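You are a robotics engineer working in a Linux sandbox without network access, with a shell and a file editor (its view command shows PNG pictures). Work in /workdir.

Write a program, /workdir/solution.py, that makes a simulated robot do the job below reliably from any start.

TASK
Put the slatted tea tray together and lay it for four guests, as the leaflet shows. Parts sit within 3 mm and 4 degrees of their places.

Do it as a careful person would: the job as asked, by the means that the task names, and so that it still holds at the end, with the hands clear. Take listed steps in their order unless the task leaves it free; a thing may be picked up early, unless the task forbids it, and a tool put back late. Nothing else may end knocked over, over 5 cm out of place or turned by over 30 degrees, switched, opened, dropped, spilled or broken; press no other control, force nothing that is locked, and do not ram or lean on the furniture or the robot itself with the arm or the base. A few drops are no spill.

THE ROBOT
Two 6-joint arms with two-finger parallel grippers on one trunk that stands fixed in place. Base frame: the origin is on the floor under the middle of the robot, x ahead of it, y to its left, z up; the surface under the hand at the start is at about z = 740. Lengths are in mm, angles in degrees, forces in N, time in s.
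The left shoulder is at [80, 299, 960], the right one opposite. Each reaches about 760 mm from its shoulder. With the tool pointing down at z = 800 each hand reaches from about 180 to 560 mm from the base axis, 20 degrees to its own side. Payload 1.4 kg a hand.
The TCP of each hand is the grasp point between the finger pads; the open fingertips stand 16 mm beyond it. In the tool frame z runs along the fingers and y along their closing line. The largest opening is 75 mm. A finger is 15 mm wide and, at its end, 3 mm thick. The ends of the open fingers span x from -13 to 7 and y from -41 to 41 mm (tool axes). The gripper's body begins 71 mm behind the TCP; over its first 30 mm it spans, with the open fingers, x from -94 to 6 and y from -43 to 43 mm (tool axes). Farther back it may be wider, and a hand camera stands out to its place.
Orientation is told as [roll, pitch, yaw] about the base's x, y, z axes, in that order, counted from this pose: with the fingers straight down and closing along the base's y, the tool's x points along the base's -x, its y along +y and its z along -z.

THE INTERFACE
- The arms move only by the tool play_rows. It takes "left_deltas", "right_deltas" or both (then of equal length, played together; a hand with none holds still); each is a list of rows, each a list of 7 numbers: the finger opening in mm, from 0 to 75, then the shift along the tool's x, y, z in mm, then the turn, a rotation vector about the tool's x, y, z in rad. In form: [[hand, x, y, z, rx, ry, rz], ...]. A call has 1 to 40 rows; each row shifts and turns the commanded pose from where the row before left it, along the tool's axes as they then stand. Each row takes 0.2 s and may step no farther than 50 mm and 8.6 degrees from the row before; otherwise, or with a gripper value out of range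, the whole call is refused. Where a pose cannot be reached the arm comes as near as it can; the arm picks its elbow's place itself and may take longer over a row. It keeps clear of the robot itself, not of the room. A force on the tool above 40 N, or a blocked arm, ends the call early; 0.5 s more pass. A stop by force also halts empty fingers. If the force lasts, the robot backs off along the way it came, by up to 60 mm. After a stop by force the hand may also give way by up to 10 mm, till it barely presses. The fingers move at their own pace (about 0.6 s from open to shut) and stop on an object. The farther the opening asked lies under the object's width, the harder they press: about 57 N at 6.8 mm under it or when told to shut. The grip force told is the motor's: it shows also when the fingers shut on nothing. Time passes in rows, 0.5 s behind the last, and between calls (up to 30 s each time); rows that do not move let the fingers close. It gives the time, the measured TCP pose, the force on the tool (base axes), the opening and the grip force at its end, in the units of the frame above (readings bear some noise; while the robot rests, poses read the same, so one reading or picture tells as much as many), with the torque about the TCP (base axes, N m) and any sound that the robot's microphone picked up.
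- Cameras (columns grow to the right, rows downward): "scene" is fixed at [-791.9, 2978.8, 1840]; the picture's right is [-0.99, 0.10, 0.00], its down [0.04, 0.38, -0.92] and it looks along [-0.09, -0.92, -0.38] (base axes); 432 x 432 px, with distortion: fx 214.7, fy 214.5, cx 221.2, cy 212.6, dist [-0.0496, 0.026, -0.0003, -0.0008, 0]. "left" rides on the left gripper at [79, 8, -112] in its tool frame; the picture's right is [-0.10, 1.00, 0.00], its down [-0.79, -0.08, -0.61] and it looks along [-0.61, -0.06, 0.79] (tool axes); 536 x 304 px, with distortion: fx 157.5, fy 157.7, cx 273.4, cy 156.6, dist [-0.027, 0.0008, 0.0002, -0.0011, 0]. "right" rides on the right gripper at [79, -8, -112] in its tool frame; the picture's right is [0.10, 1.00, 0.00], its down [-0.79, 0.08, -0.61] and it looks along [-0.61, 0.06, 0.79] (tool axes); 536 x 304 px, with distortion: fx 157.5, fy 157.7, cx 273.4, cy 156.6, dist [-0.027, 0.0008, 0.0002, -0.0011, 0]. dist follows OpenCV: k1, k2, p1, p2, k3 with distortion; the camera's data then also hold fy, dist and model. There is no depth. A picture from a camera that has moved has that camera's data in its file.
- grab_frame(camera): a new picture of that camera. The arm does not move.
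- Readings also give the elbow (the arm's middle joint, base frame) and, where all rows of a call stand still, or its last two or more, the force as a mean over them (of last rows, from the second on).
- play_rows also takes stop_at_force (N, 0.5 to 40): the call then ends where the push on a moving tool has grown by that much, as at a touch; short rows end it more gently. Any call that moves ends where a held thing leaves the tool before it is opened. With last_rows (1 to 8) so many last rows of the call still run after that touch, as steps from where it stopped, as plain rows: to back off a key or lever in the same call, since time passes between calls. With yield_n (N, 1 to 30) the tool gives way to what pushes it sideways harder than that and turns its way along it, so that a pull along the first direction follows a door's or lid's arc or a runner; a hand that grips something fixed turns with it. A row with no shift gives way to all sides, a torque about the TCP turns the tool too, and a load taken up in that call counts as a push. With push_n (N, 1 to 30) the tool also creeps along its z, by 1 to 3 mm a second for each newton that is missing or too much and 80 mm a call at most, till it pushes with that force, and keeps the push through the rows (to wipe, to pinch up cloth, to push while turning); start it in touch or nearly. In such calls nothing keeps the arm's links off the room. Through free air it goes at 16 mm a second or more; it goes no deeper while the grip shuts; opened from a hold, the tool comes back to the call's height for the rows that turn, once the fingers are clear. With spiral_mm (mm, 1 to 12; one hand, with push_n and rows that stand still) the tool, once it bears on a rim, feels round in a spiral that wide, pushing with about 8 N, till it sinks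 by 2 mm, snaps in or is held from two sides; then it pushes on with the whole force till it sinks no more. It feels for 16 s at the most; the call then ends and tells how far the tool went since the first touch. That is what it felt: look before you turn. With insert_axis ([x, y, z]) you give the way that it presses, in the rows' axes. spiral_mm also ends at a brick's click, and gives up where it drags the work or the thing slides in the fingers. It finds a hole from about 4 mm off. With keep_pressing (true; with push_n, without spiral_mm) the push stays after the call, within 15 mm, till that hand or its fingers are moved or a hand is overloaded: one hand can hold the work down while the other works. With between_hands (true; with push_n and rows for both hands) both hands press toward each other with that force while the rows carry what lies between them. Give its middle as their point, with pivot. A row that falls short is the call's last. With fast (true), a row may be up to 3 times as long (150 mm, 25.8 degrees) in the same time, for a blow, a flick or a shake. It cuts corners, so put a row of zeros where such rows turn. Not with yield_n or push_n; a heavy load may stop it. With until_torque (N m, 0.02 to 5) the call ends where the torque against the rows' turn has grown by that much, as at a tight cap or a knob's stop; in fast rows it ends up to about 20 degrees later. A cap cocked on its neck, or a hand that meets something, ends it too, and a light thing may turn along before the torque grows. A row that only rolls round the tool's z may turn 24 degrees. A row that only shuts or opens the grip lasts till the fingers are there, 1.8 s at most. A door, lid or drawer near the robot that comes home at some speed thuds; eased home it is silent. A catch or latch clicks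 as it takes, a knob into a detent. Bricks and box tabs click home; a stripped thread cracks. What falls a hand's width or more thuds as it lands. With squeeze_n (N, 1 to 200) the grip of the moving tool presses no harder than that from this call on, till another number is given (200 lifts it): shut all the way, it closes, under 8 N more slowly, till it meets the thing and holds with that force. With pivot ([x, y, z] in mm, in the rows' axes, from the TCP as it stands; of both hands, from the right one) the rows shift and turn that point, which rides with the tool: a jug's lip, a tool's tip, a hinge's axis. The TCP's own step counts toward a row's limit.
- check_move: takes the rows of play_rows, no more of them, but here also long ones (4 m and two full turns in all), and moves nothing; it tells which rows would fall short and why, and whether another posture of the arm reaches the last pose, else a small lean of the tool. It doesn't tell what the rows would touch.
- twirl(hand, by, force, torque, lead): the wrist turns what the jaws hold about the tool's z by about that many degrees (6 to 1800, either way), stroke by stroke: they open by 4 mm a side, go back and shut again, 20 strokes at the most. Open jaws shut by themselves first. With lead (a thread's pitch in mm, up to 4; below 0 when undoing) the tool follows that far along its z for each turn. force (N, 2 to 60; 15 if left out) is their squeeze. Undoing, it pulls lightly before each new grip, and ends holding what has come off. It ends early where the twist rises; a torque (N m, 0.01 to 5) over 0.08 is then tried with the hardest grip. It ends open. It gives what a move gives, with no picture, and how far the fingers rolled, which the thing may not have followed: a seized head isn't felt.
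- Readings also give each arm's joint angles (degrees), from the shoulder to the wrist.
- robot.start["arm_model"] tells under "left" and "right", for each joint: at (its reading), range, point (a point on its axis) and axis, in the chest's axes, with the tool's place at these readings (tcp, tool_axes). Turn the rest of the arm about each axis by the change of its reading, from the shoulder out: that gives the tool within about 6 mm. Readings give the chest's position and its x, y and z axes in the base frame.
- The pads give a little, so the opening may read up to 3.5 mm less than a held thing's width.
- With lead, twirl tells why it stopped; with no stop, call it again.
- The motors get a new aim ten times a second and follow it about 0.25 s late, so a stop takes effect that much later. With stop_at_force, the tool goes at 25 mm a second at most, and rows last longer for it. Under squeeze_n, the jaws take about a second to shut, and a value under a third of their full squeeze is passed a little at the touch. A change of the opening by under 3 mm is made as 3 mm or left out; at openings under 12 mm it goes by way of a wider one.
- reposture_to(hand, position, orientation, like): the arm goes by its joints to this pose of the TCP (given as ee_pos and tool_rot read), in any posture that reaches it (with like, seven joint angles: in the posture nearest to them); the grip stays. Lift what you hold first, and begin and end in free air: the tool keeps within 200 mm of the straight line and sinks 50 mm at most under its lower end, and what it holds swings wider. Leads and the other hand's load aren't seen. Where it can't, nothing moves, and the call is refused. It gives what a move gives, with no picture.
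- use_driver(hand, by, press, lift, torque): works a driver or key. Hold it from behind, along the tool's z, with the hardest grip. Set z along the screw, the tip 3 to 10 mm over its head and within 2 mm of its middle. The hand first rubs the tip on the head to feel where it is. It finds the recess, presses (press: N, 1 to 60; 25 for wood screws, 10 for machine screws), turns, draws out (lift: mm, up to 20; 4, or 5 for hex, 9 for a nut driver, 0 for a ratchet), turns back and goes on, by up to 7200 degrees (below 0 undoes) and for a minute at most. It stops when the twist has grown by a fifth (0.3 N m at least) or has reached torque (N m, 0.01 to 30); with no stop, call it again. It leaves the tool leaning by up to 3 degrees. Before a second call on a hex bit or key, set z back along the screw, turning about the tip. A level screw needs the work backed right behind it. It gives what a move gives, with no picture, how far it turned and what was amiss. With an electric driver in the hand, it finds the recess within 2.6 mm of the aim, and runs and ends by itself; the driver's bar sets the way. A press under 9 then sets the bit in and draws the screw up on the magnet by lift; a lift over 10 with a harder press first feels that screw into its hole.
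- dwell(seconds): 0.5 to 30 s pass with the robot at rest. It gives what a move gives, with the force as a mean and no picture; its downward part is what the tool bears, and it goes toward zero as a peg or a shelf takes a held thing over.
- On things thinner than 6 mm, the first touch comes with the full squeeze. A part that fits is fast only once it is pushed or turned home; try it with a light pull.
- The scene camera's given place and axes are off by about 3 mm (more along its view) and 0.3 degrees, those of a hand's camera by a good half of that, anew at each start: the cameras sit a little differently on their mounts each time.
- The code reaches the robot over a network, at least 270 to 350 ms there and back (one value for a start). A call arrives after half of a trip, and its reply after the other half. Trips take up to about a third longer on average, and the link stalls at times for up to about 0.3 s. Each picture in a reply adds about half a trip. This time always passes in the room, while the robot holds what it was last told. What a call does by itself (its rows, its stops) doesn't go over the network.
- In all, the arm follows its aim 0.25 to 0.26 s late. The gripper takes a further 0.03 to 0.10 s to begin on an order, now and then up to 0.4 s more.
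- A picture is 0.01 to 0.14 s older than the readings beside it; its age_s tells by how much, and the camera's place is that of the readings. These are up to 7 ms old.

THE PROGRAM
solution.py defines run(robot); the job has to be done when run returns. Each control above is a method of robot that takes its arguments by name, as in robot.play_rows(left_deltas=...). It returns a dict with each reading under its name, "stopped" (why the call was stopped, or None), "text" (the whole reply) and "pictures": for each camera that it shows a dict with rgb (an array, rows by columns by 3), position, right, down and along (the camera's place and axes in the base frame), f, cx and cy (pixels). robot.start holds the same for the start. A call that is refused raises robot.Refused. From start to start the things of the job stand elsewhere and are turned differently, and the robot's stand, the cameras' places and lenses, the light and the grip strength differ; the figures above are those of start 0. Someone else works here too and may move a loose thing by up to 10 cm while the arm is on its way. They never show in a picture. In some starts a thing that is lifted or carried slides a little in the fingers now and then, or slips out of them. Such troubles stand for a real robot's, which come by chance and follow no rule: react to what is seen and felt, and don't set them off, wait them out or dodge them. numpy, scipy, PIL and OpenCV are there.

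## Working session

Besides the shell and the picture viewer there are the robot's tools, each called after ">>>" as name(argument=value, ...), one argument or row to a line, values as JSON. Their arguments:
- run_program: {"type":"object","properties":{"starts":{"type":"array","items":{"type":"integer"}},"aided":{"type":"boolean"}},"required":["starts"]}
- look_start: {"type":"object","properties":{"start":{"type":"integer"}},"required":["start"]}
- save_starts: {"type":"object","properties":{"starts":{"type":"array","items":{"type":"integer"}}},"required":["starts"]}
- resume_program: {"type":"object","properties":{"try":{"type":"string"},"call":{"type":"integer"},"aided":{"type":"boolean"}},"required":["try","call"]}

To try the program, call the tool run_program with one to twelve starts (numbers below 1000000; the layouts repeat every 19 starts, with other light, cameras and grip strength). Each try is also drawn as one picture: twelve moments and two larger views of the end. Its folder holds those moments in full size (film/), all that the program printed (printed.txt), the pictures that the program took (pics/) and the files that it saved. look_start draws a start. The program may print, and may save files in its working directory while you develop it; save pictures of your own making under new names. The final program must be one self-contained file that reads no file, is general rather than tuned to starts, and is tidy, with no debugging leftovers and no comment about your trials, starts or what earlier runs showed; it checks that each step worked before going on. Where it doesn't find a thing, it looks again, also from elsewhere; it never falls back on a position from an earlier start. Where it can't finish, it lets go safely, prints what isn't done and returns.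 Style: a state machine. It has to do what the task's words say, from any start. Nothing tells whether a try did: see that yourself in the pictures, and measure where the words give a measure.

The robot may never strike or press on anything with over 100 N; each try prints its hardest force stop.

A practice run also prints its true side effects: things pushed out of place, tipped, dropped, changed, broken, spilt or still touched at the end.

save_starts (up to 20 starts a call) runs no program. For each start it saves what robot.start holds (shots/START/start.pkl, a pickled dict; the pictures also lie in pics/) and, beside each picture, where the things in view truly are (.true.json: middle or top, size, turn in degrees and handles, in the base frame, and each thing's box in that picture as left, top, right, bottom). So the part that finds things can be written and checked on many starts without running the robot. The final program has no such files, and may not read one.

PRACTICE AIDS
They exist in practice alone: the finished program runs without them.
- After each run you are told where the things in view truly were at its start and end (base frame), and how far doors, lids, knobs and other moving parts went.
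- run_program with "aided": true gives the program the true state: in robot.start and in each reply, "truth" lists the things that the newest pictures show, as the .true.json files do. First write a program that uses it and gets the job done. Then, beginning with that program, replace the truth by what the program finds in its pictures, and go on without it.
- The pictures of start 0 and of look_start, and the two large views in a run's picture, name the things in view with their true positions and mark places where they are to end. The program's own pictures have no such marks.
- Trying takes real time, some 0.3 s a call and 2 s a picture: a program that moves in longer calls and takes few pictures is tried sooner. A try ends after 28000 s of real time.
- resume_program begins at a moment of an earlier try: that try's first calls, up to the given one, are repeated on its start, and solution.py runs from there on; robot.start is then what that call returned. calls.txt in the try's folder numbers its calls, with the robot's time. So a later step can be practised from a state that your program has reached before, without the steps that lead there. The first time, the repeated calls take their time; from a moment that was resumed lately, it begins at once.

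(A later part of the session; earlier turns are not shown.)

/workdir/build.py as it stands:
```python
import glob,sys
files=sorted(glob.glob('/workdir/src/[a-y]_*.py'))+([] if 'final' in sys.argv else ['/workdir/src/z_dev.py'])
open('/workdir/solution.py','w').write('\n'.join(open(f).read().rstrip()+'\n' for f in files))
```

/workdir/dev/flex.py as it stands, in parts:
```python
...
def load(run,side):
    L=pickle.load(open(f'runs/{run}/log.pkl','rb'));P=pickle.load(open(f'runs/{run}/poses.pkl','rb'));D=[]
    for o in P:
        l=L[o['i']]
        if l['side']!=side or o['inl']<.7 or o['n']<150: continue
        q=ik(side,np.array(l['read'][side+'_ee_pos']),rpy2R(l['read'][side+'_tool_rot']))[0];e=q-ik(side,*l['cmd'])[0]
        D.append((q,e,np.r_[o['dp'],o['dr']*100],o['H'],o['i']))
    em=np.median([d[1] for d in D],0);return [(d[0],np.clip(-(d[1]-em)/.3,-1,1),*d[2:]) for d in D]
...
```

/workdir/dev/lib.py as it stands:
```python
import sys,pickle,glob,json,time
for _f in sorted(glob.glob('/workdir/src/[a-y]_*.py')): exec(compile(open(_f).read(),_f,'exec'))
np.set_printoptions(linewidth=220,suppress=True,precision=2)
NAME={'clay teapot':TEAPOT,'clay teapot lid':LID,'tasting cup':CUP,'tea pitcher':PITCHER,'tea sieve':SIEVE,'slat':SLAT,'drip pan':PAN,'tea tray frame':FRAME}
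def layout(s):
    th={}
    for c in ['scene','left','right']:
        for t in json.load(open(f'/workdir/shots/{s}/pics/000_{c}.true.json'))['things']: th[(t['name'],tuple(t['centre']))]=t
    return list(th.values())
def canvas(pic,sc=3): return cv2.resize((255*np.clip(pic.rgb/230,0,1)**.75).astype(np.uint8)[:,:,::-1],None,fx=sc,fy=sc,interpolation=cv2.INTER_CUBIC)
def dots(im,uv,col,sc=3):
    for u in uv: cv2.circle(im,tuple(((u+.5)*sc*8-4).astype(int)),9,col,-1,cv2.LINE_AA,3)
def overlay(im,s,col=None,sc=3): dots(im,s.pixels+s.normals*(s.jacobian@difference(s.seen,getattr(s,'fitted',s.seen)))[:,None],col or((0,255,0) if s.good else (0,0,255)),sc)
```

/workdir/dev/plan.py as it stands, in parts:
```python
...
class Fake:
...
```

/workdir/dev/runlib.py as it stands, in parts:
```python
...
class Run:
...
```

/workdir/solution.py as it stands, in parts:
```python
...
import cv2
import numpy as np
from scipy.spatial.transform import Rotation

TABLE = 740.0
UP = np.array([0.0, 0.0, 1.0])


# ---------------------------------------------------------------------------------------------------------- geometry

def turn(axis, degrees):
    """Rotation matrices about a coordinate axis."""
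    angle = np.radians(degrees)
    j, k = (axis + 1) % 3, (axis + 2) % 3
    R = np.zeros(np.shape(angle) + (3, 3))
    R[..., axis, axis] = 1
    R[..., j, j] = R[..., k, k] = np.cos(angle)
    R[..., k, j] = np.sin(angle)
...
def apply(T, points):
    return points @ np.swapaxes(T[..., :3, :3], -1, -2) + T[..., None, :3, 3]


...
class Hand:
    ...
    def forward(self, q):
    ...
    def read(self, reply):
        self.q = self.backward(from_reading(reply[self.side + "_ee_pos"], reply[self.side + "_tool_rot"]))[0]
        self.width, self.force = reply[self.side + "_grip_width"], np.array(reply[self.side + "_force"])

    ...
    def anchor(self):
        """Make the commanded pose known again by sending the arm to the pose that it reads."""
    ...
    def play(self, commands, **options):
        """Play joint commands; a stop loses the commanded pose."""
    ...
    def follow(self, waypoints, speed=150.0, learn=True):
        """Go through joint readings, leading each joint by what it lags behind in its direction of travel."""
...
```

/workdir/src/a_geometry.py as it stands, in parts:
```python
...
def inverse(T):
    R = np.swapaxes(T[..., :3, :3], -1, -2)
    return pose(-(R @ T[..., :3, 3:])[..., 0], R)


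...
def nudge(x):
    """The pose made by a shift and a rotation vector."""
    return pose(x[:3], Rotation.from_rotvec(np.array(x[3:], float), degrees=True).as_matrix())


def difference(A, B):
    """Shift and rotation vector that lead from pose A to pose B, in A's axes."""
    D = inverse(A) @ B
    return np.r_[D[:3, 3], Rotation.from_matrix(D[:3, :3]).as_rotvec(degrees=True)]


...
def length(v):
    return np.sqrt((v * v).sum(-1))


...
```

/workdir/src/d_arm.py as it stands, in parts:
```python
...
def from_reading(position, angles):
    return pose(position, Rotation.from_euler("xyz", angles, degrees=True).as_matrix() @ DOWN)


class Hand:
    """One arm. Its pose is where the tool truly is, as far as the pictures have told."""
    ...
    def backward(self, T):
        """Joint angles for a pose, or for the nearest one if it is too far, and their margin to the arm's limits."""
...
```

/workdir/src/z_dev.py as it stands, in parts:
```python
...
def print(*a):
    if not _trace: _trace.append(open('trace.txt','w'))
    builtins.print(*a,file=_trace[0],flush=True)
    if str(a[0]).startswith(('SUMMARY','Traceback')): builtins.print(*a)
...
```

```bash
cd /workdir; python3 - <<'E'
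import sys;sys.path.insert(0,'dev')
from runlib import *
from plan import Fake
R=Run('013_start8')
for n in (903,904,905,906,907,908): 
    name,k,o=R.calls[n-1];print(n,name,o.get('time'),o.get('left_ee_pos'),o.get('left_tool_rot'),o.get('left_joint angles'),len(k.get('left_deltas',[])))
print(R.calls[906][2]['text'])
st=pickle.load(open('shots/8/start.pkl','rb'));h=Hand(Fake(st),'left')
o=R.calls[906][2];E=from_reading(o['left_ee_pos'],o['left_tool_rot']);o=R.calls[904][2];S=from_reading(o['left_ee_pos'],o['left_tool_rot'])
for n,Z in ((906,S),(908,E)):
    l=R.looks[n];T=l['cam']@inverse(l['mount']);print('est-read',T[:3,3]-Z[:3,3],difference(Z,T)[3:])
rows=R.calls[906][1]['left_deltas'];P=[E]
for r in rows[::-1]: P.append(P[-1]@inverse(nudge(np.r_[r[1:4],np.degrees(r[4:])])))
for T in P[::-1]: print(T[:3,3].round(),h.backward(T)[0].round())
E
```

```text
903 grab_frame None None None None 0
904 play_rows 1279.5 [553.4, 524.0, 770.8] [-3.3, 7.1, -86.4] [-17.6, 82.4, 0.0, 19.3, 79.8, 97.7, -103.7] 3
905 play_rows 1281.5 [544.6, 521.0, 796.8] [-4.9, 6.7, -86.6] [-17.5, 80.3, 0.0, 17.6, 85.3, 97.7, -103.7] 6
906 grab_frame None None None None 0
907 play_rows 1288.3 [279.1, 274.6, 846.8] [-6.9, 9.0, -99.8] [23.1, 7.1, 0.0, 132.0, 49.8, 97.0, -75.6] 26
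908 grab_frame None None None None 0
time: 1288.3
left_ee_pos: [279.1, 274.6, 846.8]
left_tool_rot: [-6.9, 9.0, -99.8]
left_force: [-2.9, 2.5, 1.3]
left_torque: [-0.05, -0.07, 0.06]
left_grip_width: 46.2
left_grasp_force: 14.7
left_joint angles: [23.1, 7.1, 0.0, 132.0, 49.8, 97.0, -75.6]
left_elbow: [108.0, 278.9, 1222.0]
right_ee_pos: [220.8, -520.7, 1006.3]
right_tool_rot: [-1.1, -4.9, -51.8]
right_force: [0.4, 0.8, 0.4]
right_torque: [0.0, 0.01, -0.02]
right_grip_width: 74.9
right_grasp_force: 0.1
right_joint angles: [-53.1, 5.6, 0.0, 92.1, 77.4, 91.0, -1.3]
right_elbow: [86.9, -335.9, 1223.0]
left joints allow a turn about the tool's z of: [40.0, -210.0]
chest position: [0.1, -0.0, 959.6]
chest axes: [[1.0, 0.0, 0.0], [0.0, 1.0, 0.0], [0.0, 0.0, 1.0]]
est-read [ 12.74 -25.11   1.21] [-3.54  3.07  3.11]
est-read [ 17.42 -15.57  -1.37] [-5.46  1.05  3.09]
[542. 536. 827.] [ -18.   71.   29.   79.  100. -104.]
[539. 513. 824.] [ -16.   70.   33.   79.  100. -103.]
[540. 493. 830.] [ -14.   67.   37.   78.   99. -101.]
[539. 473. 836.] [ -12.   64.   42.   77.   99. -100.]
[535. 453. 842.] [-10.  60.  47.  76.  99. -98.]
[530. 433. 847.] [ -8.  57.  53.  74.  99. -97.]
[522. 414. 852.] [ -5.  54.  58.  72.  99. -95.]
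[513. 395. 856.] [ -3.  50.  63.  71.  99. -94.]
[501. 377. 859.] [ -1.  47.  69.  69.  99. -92.]
[488. 361. 862.] [  1.  43.  74.  67.  99. -91.]
[474. 346. 864.] [  3.  40.  80.  66.  98. -89.]
[458. 332. 866.] [  5.  36.  85.  64.  98. -88.]
[445. 322. 878.] [  7.  33.  87.  65.  98. -87.]
[448. 318. 904.] [  7.  31.  84.  69.  98. -86.]
[441. 313. 924.] [  8.  29.  83.  73.  98. -86.]
[420. 306. 924.] [ 10.  26.  88.  73.  98. -85.]
[402. 296. 924.] [ 12.  22.  93.  71.  98. -83.]
[383. 288. 923.] [ 14.  18.  98.  70.  98. -82.]
[363. 281. 923.] [ 16.  15. 103.  69.  98. -80.]
[342. 277. 923.] [ 18.  11. 108.  68.  97. -79.]
[321. 273. 923.] [ 20.   7. 113.  68.  97. -78.]
[300. 271. 923.] [ 22.   3. 117.  68.  97. -76.]
[294. 271. 907.] [ 22.   3. 121.  64.  97. -76.]
[290. 273. 881.] [ 22.   5. 125.  59.  97. -76.]
[281. 273. 872.] [ 23.   3. 129.  55.  97. -75.]
[279. 275. 847.] [ 23.   7. 132.  50.  97. -76.]
[279. 275. 847.] [ 23.   7. 132.  50.  97. -76.]
```

```bash
cd /workdir; cat > dev/sync.py <<'E'
from runlib import *
from plan import Fake
def sync(name):
    L=pickle.load(open(f'/workdir/runs/{name}/log.pkl','rb'));st=pickle.load(open('/workdir/shots/8/start.pkl','rb'));H={s:Hand(Fake(st),s) for s in('left','right')};aim={};out=[]
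    for n,(nm,k,o) in enumerate([c for c in L['log'] if isinstance(c[2],dict)],1):
        if nm=='reposture_to': aim[k['hand']]=from_reading(k['position'],k['orientation'])
        if nm=='play_rows':
            s='left' if 'left_deltas' in k else 'right';least=99
            for r in k[s+'_deltas']:
                aim[s]=aim[s]@nudge(np.r_[r[1:4],np.degrees(r[4:])]);least=min(least,H[s].backward(aim[s])[1])
            Z=from_reading(o[s+'_ee_pos'],o[s+'_tool_rot']);q=np.delete(o[s+'_joint angles'],2)
            out.append((n,s,q-H[s].backward(aim[s])[0],Z[:3,3]-aim[s][:3,3],length(difference(aim[s],Z)[3:]),least,q))
    return out
if __name__=='__main__':
    o=sync(sys.argv[1]);a,b=map(int,sys.argv[2:4])
    for n,s,dq,dp,dr,least,q in o:
        if a<=n<=b: print(n,s[0],dq.round(1),dp.round(),round(dr,1),'margin',round(float(least),1),q[2])
E
cd dev; python3 sync.py 013_start8 858 930; python3 - <<'E'
from sync import *
for r in ('013_start0','013_start5','013_start16','013_start8','012_start11'):
    o=sync(r);dq=np.array([x[2] for x in o]);print(r,np.percentile(np.abs(dq),[50,99,100],axis=0).round(1).tolist(),min(x[5] for x in o))
E
```

```text
858 l [ 0.2  0.5  0.6 -0.3  0.2  0. ] [-3. -1. -4.] 0.7 margin 35.0 135.6
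859 l [ 0.3  0.2  0.9 -0.5  0.2  0.3] [-4. -2. -4.] 0.7 margin 35.0 134.3
861 l [ 0.2  0.3  1.  -0.4  0.2  0.4] [-4. -2. -5.] 0.9 margin 28.7 129.0
863 l [ 0.2 -0.7 -0.   0.5  0.5 -0.3] [-1. -0.  6.] 0.8 margin 8.8 34.9
865 l [-0.2 -0.3 -0.9  0.7  0.3 -0.2] [0. 4. 6.] 0.6 margin 10.2 39.8
867 l [-0.4 -0.9  1.1 -0.9 -0.3  0.3] [1. 3. 4.] 1.0 margin 5.1 30.9
868 l [-0.4 -1.6  2.  -1.2 -0.3  0.4] [0. 3. 6.] 1.1 margin 6.3 34.2
870 l [-0.3  0.   0.8 -0.4 -0.2  0.1] [-2.  1. -3.] 0.6 margin 3.9 28.7
871 l [-0.2  1.  -1.3  1.  -0.1 -0.3] [-2.  0. -3.] 0.7 margin 5.1 28.5
873 l [ 0.   0.3  0.8 -0.1 -0.1 -0.2] [-3. -3. -6.] 1.1 margin 1.3 22.8
874 l [ 0.2  0.5  0.3  0.  -0.  -0.2] [-2. -3. -5.] 0.9 margin 2.5 26.0
876 l [ 0.1  2.4 -3.5  2.6  0.3 -0.1] [-4. -3. -7.] 1.6 margin 1.0 18.3
878 l [ 0.1  1.6 -1.9  1.3  0.3  0. ] [-2. -2. -6.] 1.0 margin 0.9 19.9
880 l [-0.3  0.6 -0.1  0.  -0.1  0.3] [-2.  1. -5.] 0.7 margin 1.4 38.3
882 l [-0.2 -1.5  2.  -0.8 -0.1 -0.1] [-1.  1.  5.] 0.5 margin 4.5 30.8
884 l [ 0.1  2.  -2.3  1.8  0.  -0. ] [-5. -3. -8.] 1.6 margin 0.5 19.5
885 l [ 0.2  0.9 -1.5  0.4  0.4  0.3] [ 1. -1. -1.] 0.4 margin 0.5 20.3
887 l [ 0.3  1.1 -1.9  0.7  0.3  0.2] [ 2. -1. -1.] 0.4 margin 0.6 19.9
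888 l [ 0.3  0.8 -2.8  1.7  0.3 -0.2] [ 2. -1.  7.] 0.6 margin 0.7 19.0
890 l [ 0.2  2.4 -6.4  2.6 -0.1 -0.1] [ 6. -1.  6.] 1.4 margin 0.7 15.4
891 l [ 0.2  2.6 -4.   2.6 -0.  -0.1] [-2. -4. -6.] 1.3 margin 0.6 17.8
893 l [-0.  -0.4  2.5 -1.   0.6  0.3] [-6.  1. -7.] 1.3 margin 0.8 24.3
895 l [ 0.1  0.6 -3.6  1.2 -0.3 -0.2] [ 7.  0. 11.] 2.0 margin 0.4 18.2
896 l [ 0.3  1.2 -2.3  0.7 -0.2  0.1] [ 3. -2. -0.] 0.6 margin 0.5 19.5
898 l [-0.1  1.4 -0.3 -0.5 -0.1  0.2] [ -2.   0. -11.] 0.6 margin 0.6 21.5
899 l [-0.2  1.8 -3.3  1.9  0.3 -0.1] [-2.  2. -1.] 0.6 margin 0.5 18.5
901 l [-0.3  2.1 -3.   1.6 -0.2 -0.1] [-3.  1. -5.] 0.7 margin 0.5 18.8
902 l [-0.2  1.8 -2.7  1.3 -0.1 -0.2] [-2.  1. -4.] 0.4 margin 0.5 19.1
904 l [-0.2  1.6 -2.5  1.3 -0.  -0.1] [-2.  1. -3.] 0.4 margin 0.5 19.3
905 l [-0.1  4.  -4.2  2.6  0.  -0. ] [ -7.  -1. -17.] 2.3 margin 0.6 17.6
907 l [-0.4 -0.9  1.2  0.9  2.1  0.5] [-6. 11.  3.] 2.6 margin 3.1 132.0
909 l [-0.3  0.9 -0.8  0.8  0.5 -0. ] [1. 2. 0.] 1.0 margin 38.9 135.3
911 l [-0.1  0.7 -0.4 -0.2  0.4  0.6] [ 2.  1. -1.] 0.8 margin 38.2 136.4
912 l [ 0.1 -0.4 -0.2  0.2 -0.1 -0.1] [ 1. -1.  2.] 0.5 margin 37.3 137.5
914 l [-0.3  0.6  0.2 -0.4 -0.2 -0.2] [-0.  0. -3.] 0.4 margin 37.5 137.7
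915 l [-0.1 -0.5 -0.1  0.  -0.2  0.1] [ 1. -1.  2.] 0.8 margin 36.6 138.3
917 l [ 0.1  0.6  0.6 -0.2 -0.2  0.2] [-5.  1. -4.] 1.1 margin 38.5 137.1
918 l [ 0.2 -0.4 -0.3  0.2 -0.2  0.2] [ 1. -2.  2.] 0.5 margin 36.1 138.6
920 l [ 0.3  0.4  0.8 -0.4  0.5  0.3] [-4.  2. -4.] 1.1 margin 38.2 137.6
921 l [ 0.2 -0.4 -0.5  0.3  0.3  0.1] [ 3. -1.  3.] 0.7 margin 35.9 138.6
923 l [ 0.2  0.6  1.1 -0.7 -0.2 -0.1] [-6.  1. -6.] 1.1 margin 38.0 138.1
924 l [ 0.1 -0.3  0.  -0.1 -0.1 -0.2] [ 1. -1.  1.] 0.4 margin 35.7 139.3
926 l [-0.1 -0.3 -0.6  0.5  0.  -0.1] [ 2. -1.  3.] 0.3 margin 34.7 139.7
928 l [-0.2 -0.3 -0.4  0.3  0.  -0.1] [ 2. -0.  2.] 0.4 margin 34.7 139.9
929 l [-0.1  1.   0.7 -0.6 -0.1  0.1] [-3.  2. -6.] 1.0 margin 37.0 136.2
930 l [-0.1  0.4  0.9 -0.5 -0.1  0.1] [-4.  2. -4.] 0.9 margin 38.4 134.8
013_start0 [[0.1, 0.8, 0.5, 0.3, 0.2, 0.2], [0.5, 2.1, 2.0, 2.2, 0.7, 0.8], [0.6, 2.4, 3.7, 3.6, 1.7, 0.9]] 3.299137295363039
013_start5 [[0.2, 0.8, 0.5, 0.3, 0.2, 0.2], [0.5, 1.7, 1.9, 1.4, 0.8, 0.6], [0.5, 2.0, 2.4, 2.3, 1.0, 0.7]] 4.941697117522608
013_start16 [[0.1, 0.7, 0.5, 0.3, 0.3, 0.3], [0.5, 1.8, 1.4, 1.9, 0.9, 0.8], [0.6, 2.0, 2.5, 3.0, 1.1, 0.9]] 4.013025528196593
013_start8 [[0.2, 0.8, 0.5, 0.4, 0.2, 0.2], [0.7, 2.4, 4.0, 2.5, 0.7, 0.9], [33.1, 38.5, 44.7, 12.3, 2.1, 82.9]] -1.6936870084039128
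012_start11 [[0.1, 0.7, 0.5, 0.4, 0.2, 0.2], [0.6, 1.9, 3.0, 3.0, 0.8, 0.7], [17.9, 21.9, 31.8, 13.0, 4.7, 37.1]] 4.7441217318696545
```

```bash
cd /workdir; sed -n '904,908p' runs/013_start8/calls.txt; python3 - <<'E'
import sys;sys.path.insert(0,'dev')
from runlib import *
R=Run('013_start8');rows=R.calls[906][1]['left_deltas']
open('solution.py','w').write(f'''
ROWS={rows}
def run(robot):
    for i in range(0,26,3):
        o=robot.play_rows(left_deltas=ROWS[i:i+3])
        print(i+3,o['time'],o['left_ee_pos'],o['left_tool_rot'],o['left_joint angles'],o['left_force'],o['stopped'])
''')
E
```

```text
904 1279.5 s play_rows
905 1281.5 s play_rows
906 1281.8 s grab_frame
907 1288.3 s play_rows
908 1288.7 s grab_frame
```

>>> resume_program(
  try="013_start8",
  call=906,
  aided=true,
)

```text
start 8: the program ran to its end; ended at 1295 s after 9 calls; force stops 0; side effects: tray cup is still touched; picture: runs/014_start8/film.png
truly, at the start (base frame, mm): drip pan middle [329.0, 597.0, 752.0], turned 1.0 degrees; slat middle [231.0, 119.0, 746.0], turned 0.0 degrees; slat middle [283.0, 89.0, 746.0], turned 5.0 degrees; slat middle [364.0, 77.0, 746.0], turned 0.0 degrees; slat middle [427.0, 107.0, 746.0], turned -1.0 degrees; slat middle [475.0, 91.0, 746.0], turned 1.0 degrees; slat middle [547.0, 105.0, 746.0], turned 6.0 degrees; clay teapot middle [332.0, 766.0, 768.0], turned -119.0 degrees; clay teapot lid middle [237.0, 779.0, 754.0], turned -17.0 degrees; tea pitcher middle [670.0, 72.0, 773.0], turned -50.0 degrees; tea sieve middle [406.0, -79.0, 753.0], turned 113.0 degrees; tasting cup middle [545.0, 522.0, 756.0], turned 87.0 degrees; tasting cup middle [484.0, 413.0, 756.0], turned 126.0 degrees; tasting cup middle [529.0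, 314.0, 756.0], turned 58.0 degrees; tasting cup middle [480.0, 236.0, 756.0], turned -92.0 degrees; tea tray frame middle [320.0, 350.0, 764.0], turned -90.0 degrees
truly, at the end (base frame, mm): slat middle [320.0, 371.0, 782.0], turned 90.0 degrees; slat middle [319.0, 410.0, 782.0], turned 90.0 degrees; slat middle [321.0, 450.0, 782.0], turned 90.0 degrees; slat middle [320.0, 291.0, 782.0], turned 90.0 degrees; slat middle [320.0, 331.0, 782.0], turned 90.0 degrees; slat middle [320.0, 251.0, 782.0], turned -90.0 degrees; clay teapot middle [356.0, 410.0, 816.0], turned -90.0 degrees; clay teapot lid middle [357.0, 411.0, 851.0], turned -171.0 degrees; tea pitcher middle [356.0, 291.0, 821.0], turned 90.0 degrees; tea sieve middle [356.0, 292.0, 853.0], turned 36.0 degrees; tasting cup middle [289.0, 257.0, 834.0], turned 78.0 degrees; tasting cup middle [274.0, 444.0, 804.0], turned 122.0 degrees; tasting cup middle [274.0, 319.0, 804.0], turned 66.0 degrees; tasting cup middle [273.0, 382.0, 804.0], turned -2.0 degrees; tea tray frame middle [320.0, 350.0, 764.0], turned -90.0 degrees; jasmine middle [375.0, -690.0, 758.0], turned -65.0 degrees
3 1283.4 [550.6, 462.3, 820.9] [-4.2, 6.6, -88.7] [-11.2, 68.4, 0.0, 35.9, 78.7, 97.2, -99.5] [-0.6, -0.6, -1.5] None
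6 1284.9 [535.4, 404.1, 843.5] [-3.4, 6.6, -90.6] [-4.9, 56.2, 0.0, 54.2, 72.3, 96.9, -95.1] [8.2, 0.6, -0.1] None
9 1286.3 [490.9, 351.7, 847.8] [-5.9, 6.3, -93.0] [1.4, 45.6, 0.0, 72.8, 67.4, 96.4, -90.9] [4.9, 0.8, -3.0] None
12 1287.7 [451.0, 315.8, 865.5] [-6.1, 6.5, -94.8] [6.8, 35.7, 0.0, 85.7, 65.0, 96.2, -87.4] [3.9, -0.8, -0.9] None
15 1289.2 [430.2, 299.5, 918.9] [-4.9, 6.5, -95.5] [9.6, 27.5, 0.0, 85.8, 72.1, 96.1, -85.4] [6.7, -0.1, 0.4] None
18 1290.7 [370.1, 273.3, 919.5] [-5.5, 6.6, -97.5] [16.0, 16.3, 0.0, 101.4, 68.7, 95.6, -80.9] [5.3, -1.2, 1.3] None
21 1292.2 [309.0, 265.2, 919.2] [-5.5, 6.8, -99.4] [21.4, 4.4, 0.0, 115.8, 66.6, 95.4, -77.3] [0.9, -0.9, -0.7] None
24 1293.9 [289.0, 263.7, 868.2] [-5.6, 6.6, -100.0] [23.3, 5.0, 0.0, 127.6, 54.3, 95.1, -76.1] [4.9, -1.6, -0.8] None
27 1295.2 [287.9, 263.9, 847.1] [-5.7, 6.7, -100.0] [23.4, 7.5, 0.0, 130.5, 49.1, 95.1, -75.9] [0.4, 1.2, 2.8] None
```

```bash
cd /workdir; python3 - <<'E'
s=open('solution.py').read()
s=s[:s.index('def run')]+'''
def run(robot):
    for a,b in ((0,16),(16,26)):
        o=robot.play_rows(left_deltas=ROWS[a:b])
        print(b,o['time'],o['left_ee_pos'],o['left_tool_rot'],o['left_joint angles'],o['left_force'],o['stopped'])
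        print([(t['name'],t['centre']) for t in robot.grab_frame(camera='left')['truth'] if t['name']!='slat'])
'''
open('solution.py','w').write(s)
E
```

```text
(no output)
```

>>> resume_program(
  try="013_start8",
  call=906,
  aided=true,
)

```text
start 8: the program ran to its end; ended at 1290 s after 4 calls; force stops 0; side effects: tray sieve on the floor; tray cup is still touched; picture: runs/015_start8/film.png
truly, at the start (base frame, mm): drip pan middle [329.0, 597.0, 752.0], turned 1.0 degrees; slat middle [231.0, 119.0, 746.0], turned 0.0 degrees; slat middle [283.0, 89.0, 746.0], turned 5.0 degrees; slat middle [364.0, 77.0, 746.0], turned 0.0 degrees; slat middle [427.0, 107.0, 746.0], turned -1.0 degrees; slat middle [475.0, 91.0, 746.0], turned 1.0 degrees; slat middle [547.0, 105.0, 746.0], turned 6.0 degrees; clay teapot middle [332.0, 766.0, 768.0], turned -119.0 degrees; clay teapot lid middle [237.0, 779.0, 754.0], turned -17.0 degrees; tea pitcher middle [670.0, 72.0, 773.0], turned -50.0 degrees; tea sieve middle [406.0, -79.0, 753.0], turned 113.0 degrees; tasting cup middle [545.0, 522.0, 756.0], turned 87.0 degrees; tasting cup middle [484.0, 413.0, 756.0], turned 126.0 degrees; tasting cup middle [529.0, 314.0, 756.0], turned 58.0 degrees; tasting cup middle [480.0, 236.0, 756.0], turned -92.0 degrees; tea tray frame middle [320.0, 350.0, 764.0], turned -90.0 degrees
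truly, at the end (base frame, mm): drip pan middle [320.0, 348.0, 760.0], turned 90.0 degrees; slat middle [320.0, 371.0, 782.0], turned 90.0 degrees; slat middle [320.0, 291.0, 782.0], turned 90.0 degrees; slat middle [320.0, 331.0, 782.0], turned 90.0 degrees; slat middle [319.0, 251.0, 782.0], turned -90.0 degrees; clay teapot middle [356.0, 410.0, 816.0], turned -90.0 degrees; tea pitcher middle [193.0, 266.0, 773.0], turned 137.0 degrees; tasting cup middle [295.0, 258.0, 834.0], turned 79.0 degrees; tasting cup middle [273.0, 321.0, 804.0], turned 62.0 degrees; tasting cup middle [273.0, 382.0, 804.0], turned -2.0 degrees; tea tray frame middle [320.0, 350.0, 764.0], turned -90.0 degrees; jasmine middle [375.0, -690.0, 758.0], turned -65.0 degrees; oolong middle [305.0, -775.0, 758.0], turned -90.0 degrees; leaflet middle [699.0, 385.0, 873.0], turned -95.0 degrees; tea brick middle [455.0, -785.0, 751.0], turned -15.0 degrees
16 1286.5 [400.5, 290.4, 905.6] [-7.6, 6.6, -96.6] [11.8, 24.4, 0.0, 93.8, 70.0, 95.9, -83.9] [-5.5, 1.6, -2.5] stopped in row 16 (left hand): the arm was blocked; the commanded pose is now the measured one
[('drip pan', [320.0, 348.0, 760.0]), ('clay teapot', [356.0, 410.0, 816.0]), ('clay teapot lid', [357.0, 411.0, 851.0]), ('tea pitcher', [260.0, 261.0, 815.0]), ('tasting cup', [357.0, 298.0, 864.0]), ('tasting cup', [274.0, 444.0, 804.0]), ('tasting cup', [274.0, 319.0, 804.0]), ('tasting cup', [273.0, 382.0, 804.0]), ('tea tray frame', [320.0, 350.0, 764.0]), ('jasmine', [375.0, -690.0, 758.0])]
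26 1289.9 [296.3, 265.7, 843.6] [-4.9, 7.5, -100.8] [23.0, 8.8, 0.0, 130.0, 47.5, 96.2, -77.1] [0.3, -0.1, 1.8] None
[('drip pan', [320.0, 348.0, 760.0]), ('clay teapot', [356.0, 410.0, 816.0]), ('tea pitcher', [189.0, 268.0, 778.0]), ('tasting cup', [295.0, 258.0, 834.0]), ('tasting cup', [273.0, 321.0, 804.0]), ('tasting cup', [273.0, 382.0, 804.0]), ('tea tray frame', [320.0, 350.0, 764.0]), ('jasmine', [375.0, -690.0, 758.0]), ('oolong', [305.0, -775.0, 758.0]), ('leaflet', [699.0, 385.0, 873.0]), ('tea brick', [455.0, -785.0, 751.0])]
```

```bash
cd /workdir; python3 - <<'E'
s=open('solution.py').read()
s=s[:s.index('def run')]+'''
import numpy as np
from scipy.spatial.transform import Rotation as Ro
def inv(r):
    R=Ro.from_rotvec(r[4:]).inv();return [r[0],*(-R.apply(r[1:4])).tolist(),*R.as_rotvec().tolist()]
def run(robot):
    for b in (6,10,12,13,14,15):
        o=robot.play_rows(left_deltas=ROWS[:b])
        print(b,o['time'],o['left_ee_pos'],o['left_tool_rot'],o['left_joint angles'],o['left_force'],o['stopped'])
        p=np.array(o['left_ee_pos'])
        for i in range(2): print('  ',[(t['name'],t['centre']) for t in robot.grab_frame(camera='left')['truth'] if t['name']=='tasting cup' and np.linalg.norm(p-t['centre'])<90 or 'pitch' in t['name']])
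        if o['stopped']: return
        back=[inv(r) for r in ROWS[:b][::-1]]
        for i in range(0,b,2): o=robot.play_rows(left_deltas=back[i:i+2])
        print('  back',o['left_ee_pos'],o['left_joint angles'])
'''
open('solution.py','w').write(s)
E
```

```text
(no output)
```

>>> resume_program(
  try="013_start8",
  call=906,
  aided=true,
)

```text
start 8: the program ran to its end; ended at 1352 s after 54 calls; force stops 0; side effects: tray cup is still touched; picture: runs/016_start8/film.png
truly, at the start (base frame, mm): drip pan middle [329.0, 597.0, 752.0], turned 1.0 degrees; slat middle [231.0, 119.0, 746.0], turned 0.0 degrees; slat middle [283.0, 89.0, 746.0], turned 5.0 degrees; slat middle [364.0, 77.0, 746.0], turned 0.0 degrees; slat middle [427.0, 107.0, 746.0], turned -1.0 degrees; slat middle [475.0, 91.0, 746.0], turned 1.0 degrees; slat middle [547.0, 105.0, 746.0], turned 6.0 degrees; clay teapot middle [332.0, 766.0, 768.0], turned -119.0 degrees; clay teapot lid middle [237.0, 779.0, 754.0], turned -17.0 degrees; tea pitcher middle [670.0, 72.0, 773.0], turned -50.0 degrees; tea sieve middle [406.0, -79.0, 753.0], turned 113.0 degrees; tasting cup middle [545.0, 522.0, 756.0], turned 87.0 degrees; tasting cup middle [484.0, 413.0, 756.0], turned 126.0 degrees; tasting cup middle [529.0, 314.0, 756.0], turned 58.0 degrees; tasting cup middle [480.0, 236.0, 756.0], turned -92.0 degrees; tea tray frame middle [320.0, 350.0, 764.0], turned -90.0 degrees
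truly, at the end (base frame, mm): drip pan middle [320.0, 348.0, 760.0], turned 90.0 degrees; slat middle [320.0, 371.0, 782.0], turned 90.0 degrees; slat middle [319.0, 410.0, 782.0], turned 90.0 degrees; slat middle [321.0, 450.0, 782.0], turned 90.0 degrees; slat middle [320.0, 291.0, 782.0], turned 90.0 degrees; slat middle [320.0, 331.0, 782.0], turned 90.0 degrees; slat middle [320.0, 251.0, 782.0], turned -90.0 degrees; clay teapot middle [356.0, 410.0, 816.0], turned -90.0 degrees; clay teapot lid middle [357.0, 411.0, 851.0], turned -171.0 degrees; tea pitcher middle [354.0, 289.0, 821.0], turned 85.0 degrees; tea sieve middle [353.0, 288.0, 853.0], turned -6.0 degrees; tasting cup middle [562.0, 521.0, 823.0], turned 93.0 degrees; tasting cup middle [274.0, 444.0, 804.0], turned 122.0 degrees; tasting cup middle [274.0, 319.0, 804.0], turned 66.0 degrees; tasting cup middle [273.0, 382.0, 804.0], turned -2.0 degrees; leaflet middle [699.0, 385.0, 873.0], turned -95.0 degrees
6 1284.0 [534.7, 404.6, 840.9] [-3.8, 6.5, -90.9] [-5.0, 56.5, 0.0, 54.3, 72.3, 96.8, -95.5] [6.2, 1.3, -1.1] None
   [('tea pitcher', [356.0, 291.0, 821.0])]
   [('tea pitcher', [356.0, 291.0, 821.0])]
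  back [551.3, 520.7, 818.7] [-17.4, 78.5, 0.0, 16.3, 86.1, 97.4, -103.6]
10 1291.5 [478.1, 336.5, 851.6] [-5.7, 6.3, -93.7] [3.5, 42.1, 0.0, 78.0, 65.6, 96.3, -89.6] [3.7, 0.0, -2.0] None
   [('tea pitcher', [356.0, 291.0, 821.0]), ('tasting cup', [442.0, 337.0, 819.0])]
   [('tea pitcher', [356.0, 291.0, 821.0]), ('tasting cup', [460.0, 336.0, 829.0])]
  back [547.2, 517.0, 806.8] [-17.1, 78.8, 0.0, 18.4, 85.3, 97.4, -103.3]
12 1302.0 [456.7, 313.8, 871.4] [-3.9, 6.3, -94.8] [6.9, 34.5, 0.0, 86.0, 63.7, 96.2, -87.4] [1.0, 0.3, -0.6] None
   [('tea pitcher', [347.0, 289.0, 825.0]), ('tasting cup', [397.0, 319.0, 826.0])]
   [('tea pitcher', [356.0, 291.0, 821.0]), ('tasting cup', [414.0, 317.0, 836.0])]
  back [548.4, 518.3, 814.0] [-17.2, 77.1, 0.0, 20.1, 84.5, 97.4, -103.3]
13 1314.0 [454.9, 311.6, 888.2] [-4.4, 6.5, -94.9] [7.3, 33.7, 0.0, 83.3, 67.7, 96.3, -87.0] [-1.7, 1.5, -3.4] None
   [('tea pitcher', [355.0, 290.0, 821.0]), ('tasting cup', [414.0, 315.0, 853.0])]
   [('tea pitcher', [355.0, 290.0, 821.0]), ('tasting cup', [427.0, 313.0, 862.0])]
  back [555.0, 518.8, 822.2] [-17.1, 78.0, 0.0, 16.4, 85.6, 97.4, -103.3]
14 1327.3 [444.3, 308.6, 911.2] [-5.2, 6.5, -95.2] [7.9, 31.0, 0.0, 82.4, 72.2, 96.2, -86.7] [-1.9, 1.0, -2.5] None
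   [('tea pitcher', [355.0, 290.0, 821.0]), ('tasting cup', [424.0, 309.0, 885.0])]
   [('tea pitcher', [355.0, 290.0, 821.0]), ('tasting cup', [440.0, 306.0, 897.0])]
  back [543.7, 516.8, 807.6] [-17.3, 75.7, 0.0, 24.4, 82.7, 97.3, -103.6]
15 1341.3 [426.7, 300.2, 913.6] [-6.5, 6.4, -95.8] [9.5, 28.3, 0.0, 85.9, 72.7, 95.9, -85.5] [3.8, 1.8, -1.5] None
   [('tea pitcher', [354.0, 289.0, 821.0]), ('tasting cup', [402.0, 300.0, 887.0])]
   [('tea pitcher', [354.0, 289.0, 821.0]), ('tasting cup', [417.0, 297.0, 897.0])]
  back [547.9, 516.7, 810.4] [-17.1, 78.5, 0.0, 18.0, 85.6, 97.2, -103.3]
```

```bash
cd /workdir; python3 build.py final; cat >> solution.py <<'E'

def run(robot):
    np.set_printoptions(linewidth=220, suppress=True, precision=0)
    st=dict(robot.dwell(seconds=0.5));st['pictures']=robot.grab_frame(camera='left')['pictures'];robot.start=st
    h=Hand(robot,'left');h.opening=0;h.anchor()
    def Q(j3,j1=-50,rise=14):
        j2=90-rise-(j3-13.7)/2;return np.array([j1,j2,j3,172-j2-j3,90,-60.])
    def err(n=1):
        out=[]
        for i in range(n):
            T=h.forward(h.q);c=[np.array(t['centre']) for t in robot.grab_frame(camera='left')['truth'] if t['name']=='tasting cup']
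            out.append(min(c,key=lambda c:length(c-T[:3,3]))-T[:3,3] if c else None)
        return out
    def go(q,speed): h.follow(np.linspace(h.q,q,30)[1:],speed,learn=False)
    go(Q(50,-17,20),30);go(Q(50),60)
    for j3,speed in ((50,150),(35,150),(30,150),(26,150),(22,150),(18,150),(18,40),(30,150)):
        go(Q(j3),60);a=err();robot.dwell(seconds=2);b=err();j=robot.dwell(seconds=.5)['left_joint angles'][3]
        t0=robot.dwell(seconds=.5)['time'];go(Q(95),speed);c=err(2);t1=robot.dwell(seconds=3)['time'];d=err()
        print(j3,j,speed,round(t1-t0-4,1),'out',*a,*b,'in',*c,*d)
E
```

```text
(no output)
```

>>> resume_program(
  try="013_start8",
  call=906,
  aided=true,
)

```text
start 8: the program crashed; ended at 1377 s after 57 calls; force stops 0; side effects: tray cup is still touched; picture: runs/017_start8/film.png
truly, at the start (base frame, mm): drip pan middle [329.0, 597.0, 752.0], turned 1.0 degrees; slat middle [231.0, 119.0, 746.0], turned 0.0 degrees; slat middle [283.0, 89.0, 746.0], turned 5.0 degrees; slat middle [364.0, 77.0, 746.0], turned 0.0 degrees; slat middle [427.0, 107.0, 746.0], turned -1.0 degrees; slat middle [475.0, 91.0, 746.0], turned 1.0 degrees; slat middle [547.0, 105.0, 746.0], turned 6.0 degrees; clay teapot middle [332.0, 766.0, 768.0], turned -119.0 degrees; clay teapot lid middle [237.0, 779.0, 754.0], turned -17.0 degrees; tea pitcher middle [670.0, 72.0, 773.0], turned -50.0 degrees; tea sieve middle [406.0, -79.0, 753.0], turned 113.0 degrees; tasting cup middle [545.0, 522.0, 756.0], turned 87.0 degrees; tasting cup middle [484.0, 413.0, 756.0], turned 126.0 degrees; tasting cup middle [529.0, 314.0, 756.0], turned 58.0 degrees; tasting cup middle [480.0, 236.0, 756.0], turned -92.0 degrees; tea tray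 frame middle [320.0, 350.0, 764.0], turned -90.0 degrees
truly, at the end (base frame, mm): slat middle [320.0, 371.0, 782.0], turned 90.0 degrees; slat middle [319.0, 410.0, 782.0], turned 90.0 degrees; slat middle [321.0, 450.0, 782.0], turned 90.0 degrees; clay teapot middle [356.0, 410.0, 816.0], turned -90.0 degrees; clay teapot lid middle [357.0, 411.0, 851.0], turned -171.0 degrees; tasting cup middle [265.0, 615.0, 791.0], turned 167.0 degrees; tea tray frame middle [320.0, 350.0, 764.0], turned -90.0 degrees; jasmine middle [375.0, -690.0, 758.0], turned -65.0 degrees; oolong middle [305.0, -775.0, 758.0], turned -90.0 degrees; tea brick middle [455.0, -785.0, 751.0], turned -15.0 degrees
50 49.9 150 2.6 out [ -2.   9. -15.] [ -2.   9. -14.] in [ -3.  11. -13.] [ -3.  11. -13.] [ -3.  11. -13.]
35 33.8 150 2.7 out [ -2.  11. -12.] [ -4.   8. -16.] in [-10.   4. -20.] [ -4.  12. -13.] [ -3.  12. -13.]
30 28.8 150 2.6 out [ 1. 17. -5.] [ -6.   8. -16.] in [-28. -20. -35.] [-17.  -5. -24.] [ -4.  10. -11.]
26 25.4 150 2.7 out [10. 26.  5.] [ -5.   7. -19.] in [-40. -34. -49.] [-29. -21. -39.] [ -4.   9. -14.]
Traceback (most recent call last):
  File "solution.py", line 1739, in run
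    t0=robot.dwell(seconds=.5)['time'];go(Q(95),speed);c=err(2);t1=robot.dwell(seconds=3)['time'];d=err()
                                       ~~^^^^^^^^^^^^^
  File "solution.py", line 1735, in go
    def go(q,speed): h.follow(np.linspace(h.q,q,30)[1:],speed,learn=False)
                     ~~~~~~~~^^^^^^^^^^^^^^^^^^^^^^^^^^^^^^^^^^^^^^^^^^^^^
  File "solution.py", line 773, in follow
    self.play(commands + commands[-1:])
    ~~~~~~~~~^^^^^^^^^^^^^^^^^^^^^^^^^^
  File "solution.py", line 757, in play
    raise Trouble(f"the {self.side} arm was stopped: {stopped}")
<run_path>.Trouble: the left arm was stopped: stopped in row 5 (left hand): the arm was blocked; the commanded pose is now the measured one
```

```bash
cd /workdir; python3 - <<'E'
s=open('solution.py').read()
s=s[:s.index('    for j3,speed in ((50')]+'''
    def rows(q,n,still=0):
        h.play(list(np.linspace(h.command,q,n+1)[1:])+[q]*still)
    def out(j3):
        for j in (60,45,37,32,j3):
            if j>=j3: rows(Q(j,rise=20),8)
        robot.dwell(seconds=2)
    def rest():
        c=err(3);robot.dwell(seconds=2);d=err()[0];return [None if x is None or d is None else x-d for x in c]
    for j3,n,still in ((28,38,0),(28,10,0),(28,10,10),(28,20,0),(45,8,0),(36,8,0)):
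        out(j3);rows(Q(95,rise=20),n,still);print(j3,n,still,*rest())
    out(28)
    for j in (33,41,55,95):
        rows(Q(j,rise=20),3 if j<90 else 7);print('chunk',j,*err(1))
    print(*rest())
    rows(Q(60,rise=20),8);robot.dwell(seconds=2);rows(Q(130,rise=30),10);print('60->130',*rest())
    rows(Q(95,-10,rise=35),12);robot.dwell(seconds=2);rows(Q(95,-80,rise=35),14);print('swing',*rest())
'''
open('solution.py','w').write(s)
E
```

```text
(no output)
```

>>> resume_program(
  try="013_start8",
  call=906,
  aided=true,
)

```text
start 8: the program ran to its end; ended at 1492 s after 109 calls; force stops 0; side effects: tray cup is still touched; picture: runs/018_start8/film.png
truly, at the start (base frame, mm): drip pan middle [329.0, 597.0, 752.0], turned 1.0 degrees; slat middle [231.0, 119.0, 746.0], turned 0.0 degrees; slat middle [283.0, 89.0, 746.0], turned 5.0 degrees; slat middle [364.0, 77.0, 746.0], turned 0.0 degrees; slat middle [427.0, 107.0, 746.0], turned -1.0 degrees; slat middle [475.0, 91.0, 746.0], turned 1.0 degrees; slat middle [547.0, 105.0, 746.0], turned 6.0 degrees; clay teapot middle [332.0, 766.0, 768.0], turned -119.0 degrees; clay teapot lid middle [237.0, 779.0, 754.0], turned -17.0 degrees; tea pitcher middle [670.0, 72.0, 773.0], turned -50.0 degrees; tea sieve middle [406.0, -79.0, 753.0], turned 113.0 degrees; tasting cup middle [545.0, 522.0, 756.0], turned 87.0 degrees; tasting cup middle [484.0, 413.0, 756.0], turned 126.0 degrees; tasting cup middle [529.0, 314.0, 756.0], turned 58.0 degrees; tasting cup middle [480.0, 236.0, 756.0], turned -92.0 degrees; tea tray frame middle [320.0, 350.0, 764.0], turned -90.0 degrees
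truly, at the end (base frame, mm): drip pan middle [320.0, 348.0, 760.0], turned 90.0 degrees; slat middle [320.0, 371.0, 782.0], turned 90.0 degrees; slat middle [319.0, 410.0, 782.0], turned 90.0 degrees; slat middle [321.0, 450.0, 782.0], turned 90.0 degrees; slat middle [320.0, 291.0, 782.0], turned 90.0 degrees; slat middle [320.0, 331.0, 782.0], turned 90.0 degrees; slat middle [320.0, 251.0, 782.0], turned -90.0 degrees; clay teapot middle [356.0, 410.0, 816.0], turned -90.0 degrees; clay teapot lid middle [357.0, 411.0, 851.0], turned -171.0 degrees; tea pitcher middle [356.0, 291.0, 821.0], turned 90.0 degrees; tea sieve middle [356.0, 292.0, 853.0], turned 36.0 degrees; tasting cup middle [70.0, 660.0, 938.0], turned -163.0 degrees; tasting cup middle [274.0, 444.0, 804.0], turned 122.0 degrees; tasting cup middle [274.0, 319.0, 804.0], turned 66.0 degrees; tasting cup middle [273.0, 382.0, 804.0], turned -2.0 degrees; jasmine middle [375.0, -690.0, 758.0], turned -65.0 degrees
28 38 0 [0. 0. 0.] [0. 0. 0.] [0. 0. 0.]
28 10 0 [0. 0. 0.] [0. 0. 0.] [0. 0. 0.]
28 10 10 [ 0.  0. -1.] [ 0.  0. -1.] [0. 0. 0.]
28 20 0 [0. 0. 0.] [0. 0. 0.] [0. 0. 0.]
45 8 0 [0. 0. 0.] [0. 0. 0.] [0. 0. 0.]
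36 8 0 [0. 0. 1.] [0. 0. 1.] [0. 0. 1.]
chunk 33 [ -5.   7. -13.]
chunk 41 [ -5.   9. -13.]
chunk 55 [ -5.   9. -13.]
chunk 95 [ -4.  10. -11.]
[0. 0. 0.] [0. 0. 0.] [0. 0. 0.]
60->130 [0. 1. 1.] [0. 0. 0.] [0. 0. 0.]
swing [ 0. -1.  0.] [ 0. -1.  0.] [ 0. -1.  0.]
```

```bash
cd /workdir; python3 - <<'E'
s=open('solution.py').read()
s=s[:s.index('    for j3,n,still in ((28')]+'''
    def out(j3,rise=20):
        for j in (60,45,37,32,27,22,j3):
            if j>=j3: rows(Q(j,rise=rise),6)
        robot.dwell(seconds=2)
        return robot.dwell(seconds=.5)['left_joint angles'][3]
    def trial(name,j3,move,rise=20):
        try:
            j=out(j3,rise);a=err()[0];move();print(name,j3,j,'static',a,'after',*rest())
        except Trouble as t: print(name,j3,t)
    trial('even low',28,lambda:rows(Q(95,rise=14),10),14)
    trial('follow150',28,lambda:go(Q(95,rise=20),150))
    trial('follow60',28,lambda:go(Q(95,rise=20),60))
    trial('even4',28,lambda:rows(Q(95,rise=20),5))
    trial('even',22,lambda:rows(Q(95,rise=20),11))
    trial('even',17,lambda:rows(Q(95,rise=20),12))
    trial('even slow',17,lambda:rows(Q(95,rise=20),36))
    trial('fast bent',60,lambda:rows(Q(130,rise=25),5))
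'''
open('solution.py','w').write(s)
E
```

```text
(no output)
```

>>> resume_program(
  try="013_start8",
  call=906,
  aided=true,
)

```text
start 8: the program ran to its end; ended at 1489 s after 120 calls; force stops 0; side effects: tray cup is still touched; picture: runs/019_start8/film.png
truly, at the start (base frame, mm): drip pan middle [329.0, 597.0, 752.0], turned 1.0 degrees; slat middle [231.0, 119.0, 746.0], turned 0.0 degrees; slat middle [283.0, 89.0, 746.0], turned 5.0 degrees; slat middle [364.0, 77.0, 746.0], turned 0.0 degrees; slat middle [427.0, 107.0, 746.0], turned -1.0 degrees; slat middle [475.0, 91.0, 746.0], turned 1.0 degrees; slat middle [547.0, 105.0, 746.0], turned 6.0 degrees; clay teapot middle [332.0, 766.0, 768.0], turned -119.0 degrees; clay teapot lid middle [237.0, 779.0, 754.0], turned -17.0 degrees; tea pitcher middle [670.0, 72.0, 773.0], turned -50.0 degrees; tea sieve middle [406.0, -79.0, 753.0], turned 113.0 degrees; tasting cup middle [545.0, 522.0, 756.0], turned 87.0 degrees; tasting cup middle [484.0, 413.0, 756.0], turned 126.0 degrees; tasting cup middle [529.0, 314.0, 756.0], turned 58.0 degrees; tasting cup middle [480.0, 236.0, 756.0], turned -92.0 degrees; tea tray frame middle [320.0, 350.0, 764.0], turned -90.0 degrees
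truly, at the end (base frame, mm): slat middle [320.0, 371.0, 782.0], turned 90.0 degrees; slat middle [319.0, 410.0, 782.0], turned 90.0 degrees; slat middle [321.0, 450.0, 782.0], turned 90.0 degrees; slat middle [320.0, 291.0, 782.0], turned 90.0 degrees; slat middle [320.0, 331.0, 782.0], turned 90.0 degrees; slat middle [320.0, 251.0, 782.0], turned -90.0 degrees; clay teapot middle [356.0, 410.0, 816.0], turned -90.0 degrees; tea pitcher middle [356.0, 291.0, 821.0], turned 90.0 degrees; tea sieve middle [356.0, 292.0, 853.0], turned 36.0 degrees; tasting cup middle [204.0, 545.0, 830.0], turned 165.0 degrees; tasting cup middle [274.0, 444.0, 804.0], turned 122.0 degrees; tasting cup middle [274.0, 319.0, 804.0], turned 66.0 degrees; tasting cup middle [273.0, 382.0, 804.0], turned -2.0 degrees; tea tray frame middle [320.0, 350.0, 764.0], turned -90.0 degrees; jasmine middle [375.0, -690.0, 758.0], turned -65.0 degrees; oolong middle [305.0, -775.0, 758.0], turned -90.0 degrees
even low 28 28.2 static [ -6.   6. -15.] after [-8. -9. -7.] [-1. -1.  0.] [-1. -1.  0.]
follow150 28 29.4 static [ -6.   8. -15.] after [-15. -20. -17.] [-4. -6. -5.] [ 0. -1.  0.]
follow60 28 31.0 static [ -7.   9. -15.] after [0. 0. 0.] [0. 0. 0.] [0. 0. 0.]
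even4 28 28.7 static [ -7.   9. -15.] after [-21. -26. -22.] [ -8. -11. -10.] [ 0.  0. -1.]
even 22 21.2 static [ -9.   6. -17.] after [-28. -35. -28.] [-16. -21. -17.] [-5. -7. -6.]
even 17 19.9 static [ -9.   6. -17.] after [-29. -36. -29.] [-16. -20. -17.] [-5. -6. -6.]
even slow 17 20.4 static [-10.   5. -18.] after [0. 0. 0.] [0. 0. 0.] [0. 0. 0.]
fast bent 60 61.6 static [ -4.  11. -13.] after [0. 0. 0.] [0. 0. 0.] [0. 0. 0.]
```

```bash
cd /workdir; grep -A22 "reach lid" runs/013_start16/trace.txt | head -24 | cut -c1-200; python3 dev/runlib.py 013_start16 c- 526 540 544 548 552 554
```

```text
   753s reach lid left fam 0 at [190.4 765.1 740. ] tilt 0 to lid [349.4 405.5]
    526 l see  9F P1.00   grasp [-0.3  1.3 57.  -0.8  0.3  0.2] T[188.0, 767.0, 754.0] -11.0 0
   759s grasp 
    528 l see  7F P0.96   grasp [-1.6  0.4 16.6 -0.3 -0.1 -0.1] T[188.0, 767.0, 754.0] -11.0 0
    530 l see  7F P0.92   grasp [ 1.7 -1.2  4.   0.4  0.2  0.1] T[188.0, 767.0, 754.0] -11.0 0
    533 l see  7F P0.96   grasp [ 1.1  0.2  2.1 -0.   0.  -0.3] T[188.0, 767.0, 754.0] -11.0 0
    536 l see  7F P0.96   grasp [ 1.5 -0.7  0.4  0.4  0.1 -0.1] T[188.0, 767.0, 754.0] -11.0 0
    539 l see  7F P0.96   grasp [-0.9 -0.3  0.9 -0.  -0.1 -0.3] T[188.0, 767.0, 754.0] -11.0 0
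   780s carry width 13.2
    542 l see  8F P1.00   inhand [ 1.3  0.  -1.2  0.1  0.1  0.1]
    544 l see 11F --   est [-0.5 -3.3 31.1] yaw -0.0 lean 0.4 TRUE [-1. -3. 37.] yaw -0.0 tilt 1 inhand [ 1.3  0.  -1.2  0.1  0.1  0.1]
   785s set_down 
    546 l see 11F --   est [-0.3 -0.1 13.1] yaw -0.0 lean 0.1 TRUE [-1.  0. 19.] yaw -0.0 tilt 1 inhand [ 1.3  0.  -1.2  0.1  0.1  0.1]
    548 l see 11F --   est [ 0.6  0.  -3.6] yaw 0.0 lean 0.2 TRUE [0. 0. 2.] yaw -0.0 tilt 1 inhand [ 1.3  0.  -1.2  0.1  0.1  0.1]
   795s check width 21.3
    552 l see 12F -- ['lid']  est [0.6 0.  0. ] yaw 0.0 lean 0.0 TRUE [0. 0. 0.] yaw -0.0 tilt 0 T[354.0, 410.0, 851.0] 7.0 0
    554 l see 13F -- ['lid']  est [0.5 0.1 0. ] yaw -0.0 lean 0.0 TRUE [0. 0. 0.] yaw -0.0 tilt 0 T[354.0, 410.0, 851.0] 7.0 0
   798s search 
    556 l see 13F -- ['lid']  est [ 0.5  0.  -0. ] yaw 0.0 lean 0.0 TRUE [0. 0. 0.] yaw -0.0 tilt 0 T[354.0, 410.0, 851.0] 7.0 0
    558 l see 11F -- ['lid']  est [0.6 0.  0. ] yaw 0.0 lean 0.0 TRUE [0. 0. 0.] yaw -0.0 tilt 0 T[354.0, 410.0, 851.0] 7.0 0
    560 l see 14F P0.76  
no way to take a lid to its place
   809s search Traceback (most recent call last):
  File "/workdir/dev/runlib.py", line 25, in <module>
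    ims=[R.draw(n,*((6,(213,90,333,200)) if mode[0]=='c' else (3,(150,50,400,250)) if mode[0]=='m' else (2,None) if mode[0]=='s' else (3,None)),mark=not mode.endswith('-')) for n in ns]
         ~~~~~~^^^^^^^^^^^^^^^^^^^^^^^^^^^^^^^^^^^^^^^^^^^^^^^^^^^^^^^^^^^^^^^^^^^^^^^^^^^^^^^^^^^^^^^^^^^^^^^^^^^^^^^^^^^^^^^^^^^^^^^^^^^^^^^^^^^^^^^^^^^^^^^^^^^^^^^^^^^^^
  File "/workdir/dev/runlib.py", line 15, in draw
    p=s.pic(n);im=canvas(p,sc);back=inverse(s.looks[n]['cam']);P=s.parts(n)
  File "/workdir/dev/runlib.py", line 10, in pic
    l=s.looks[n];side=l['side'];shot=dict(s.calls[n-1][2]['pictures'][side]);shot['rgb']=np.array(Image.open(s.file[n]).convert('RGB'))
      ~~~~~~~^^^
KeyError: 540
```

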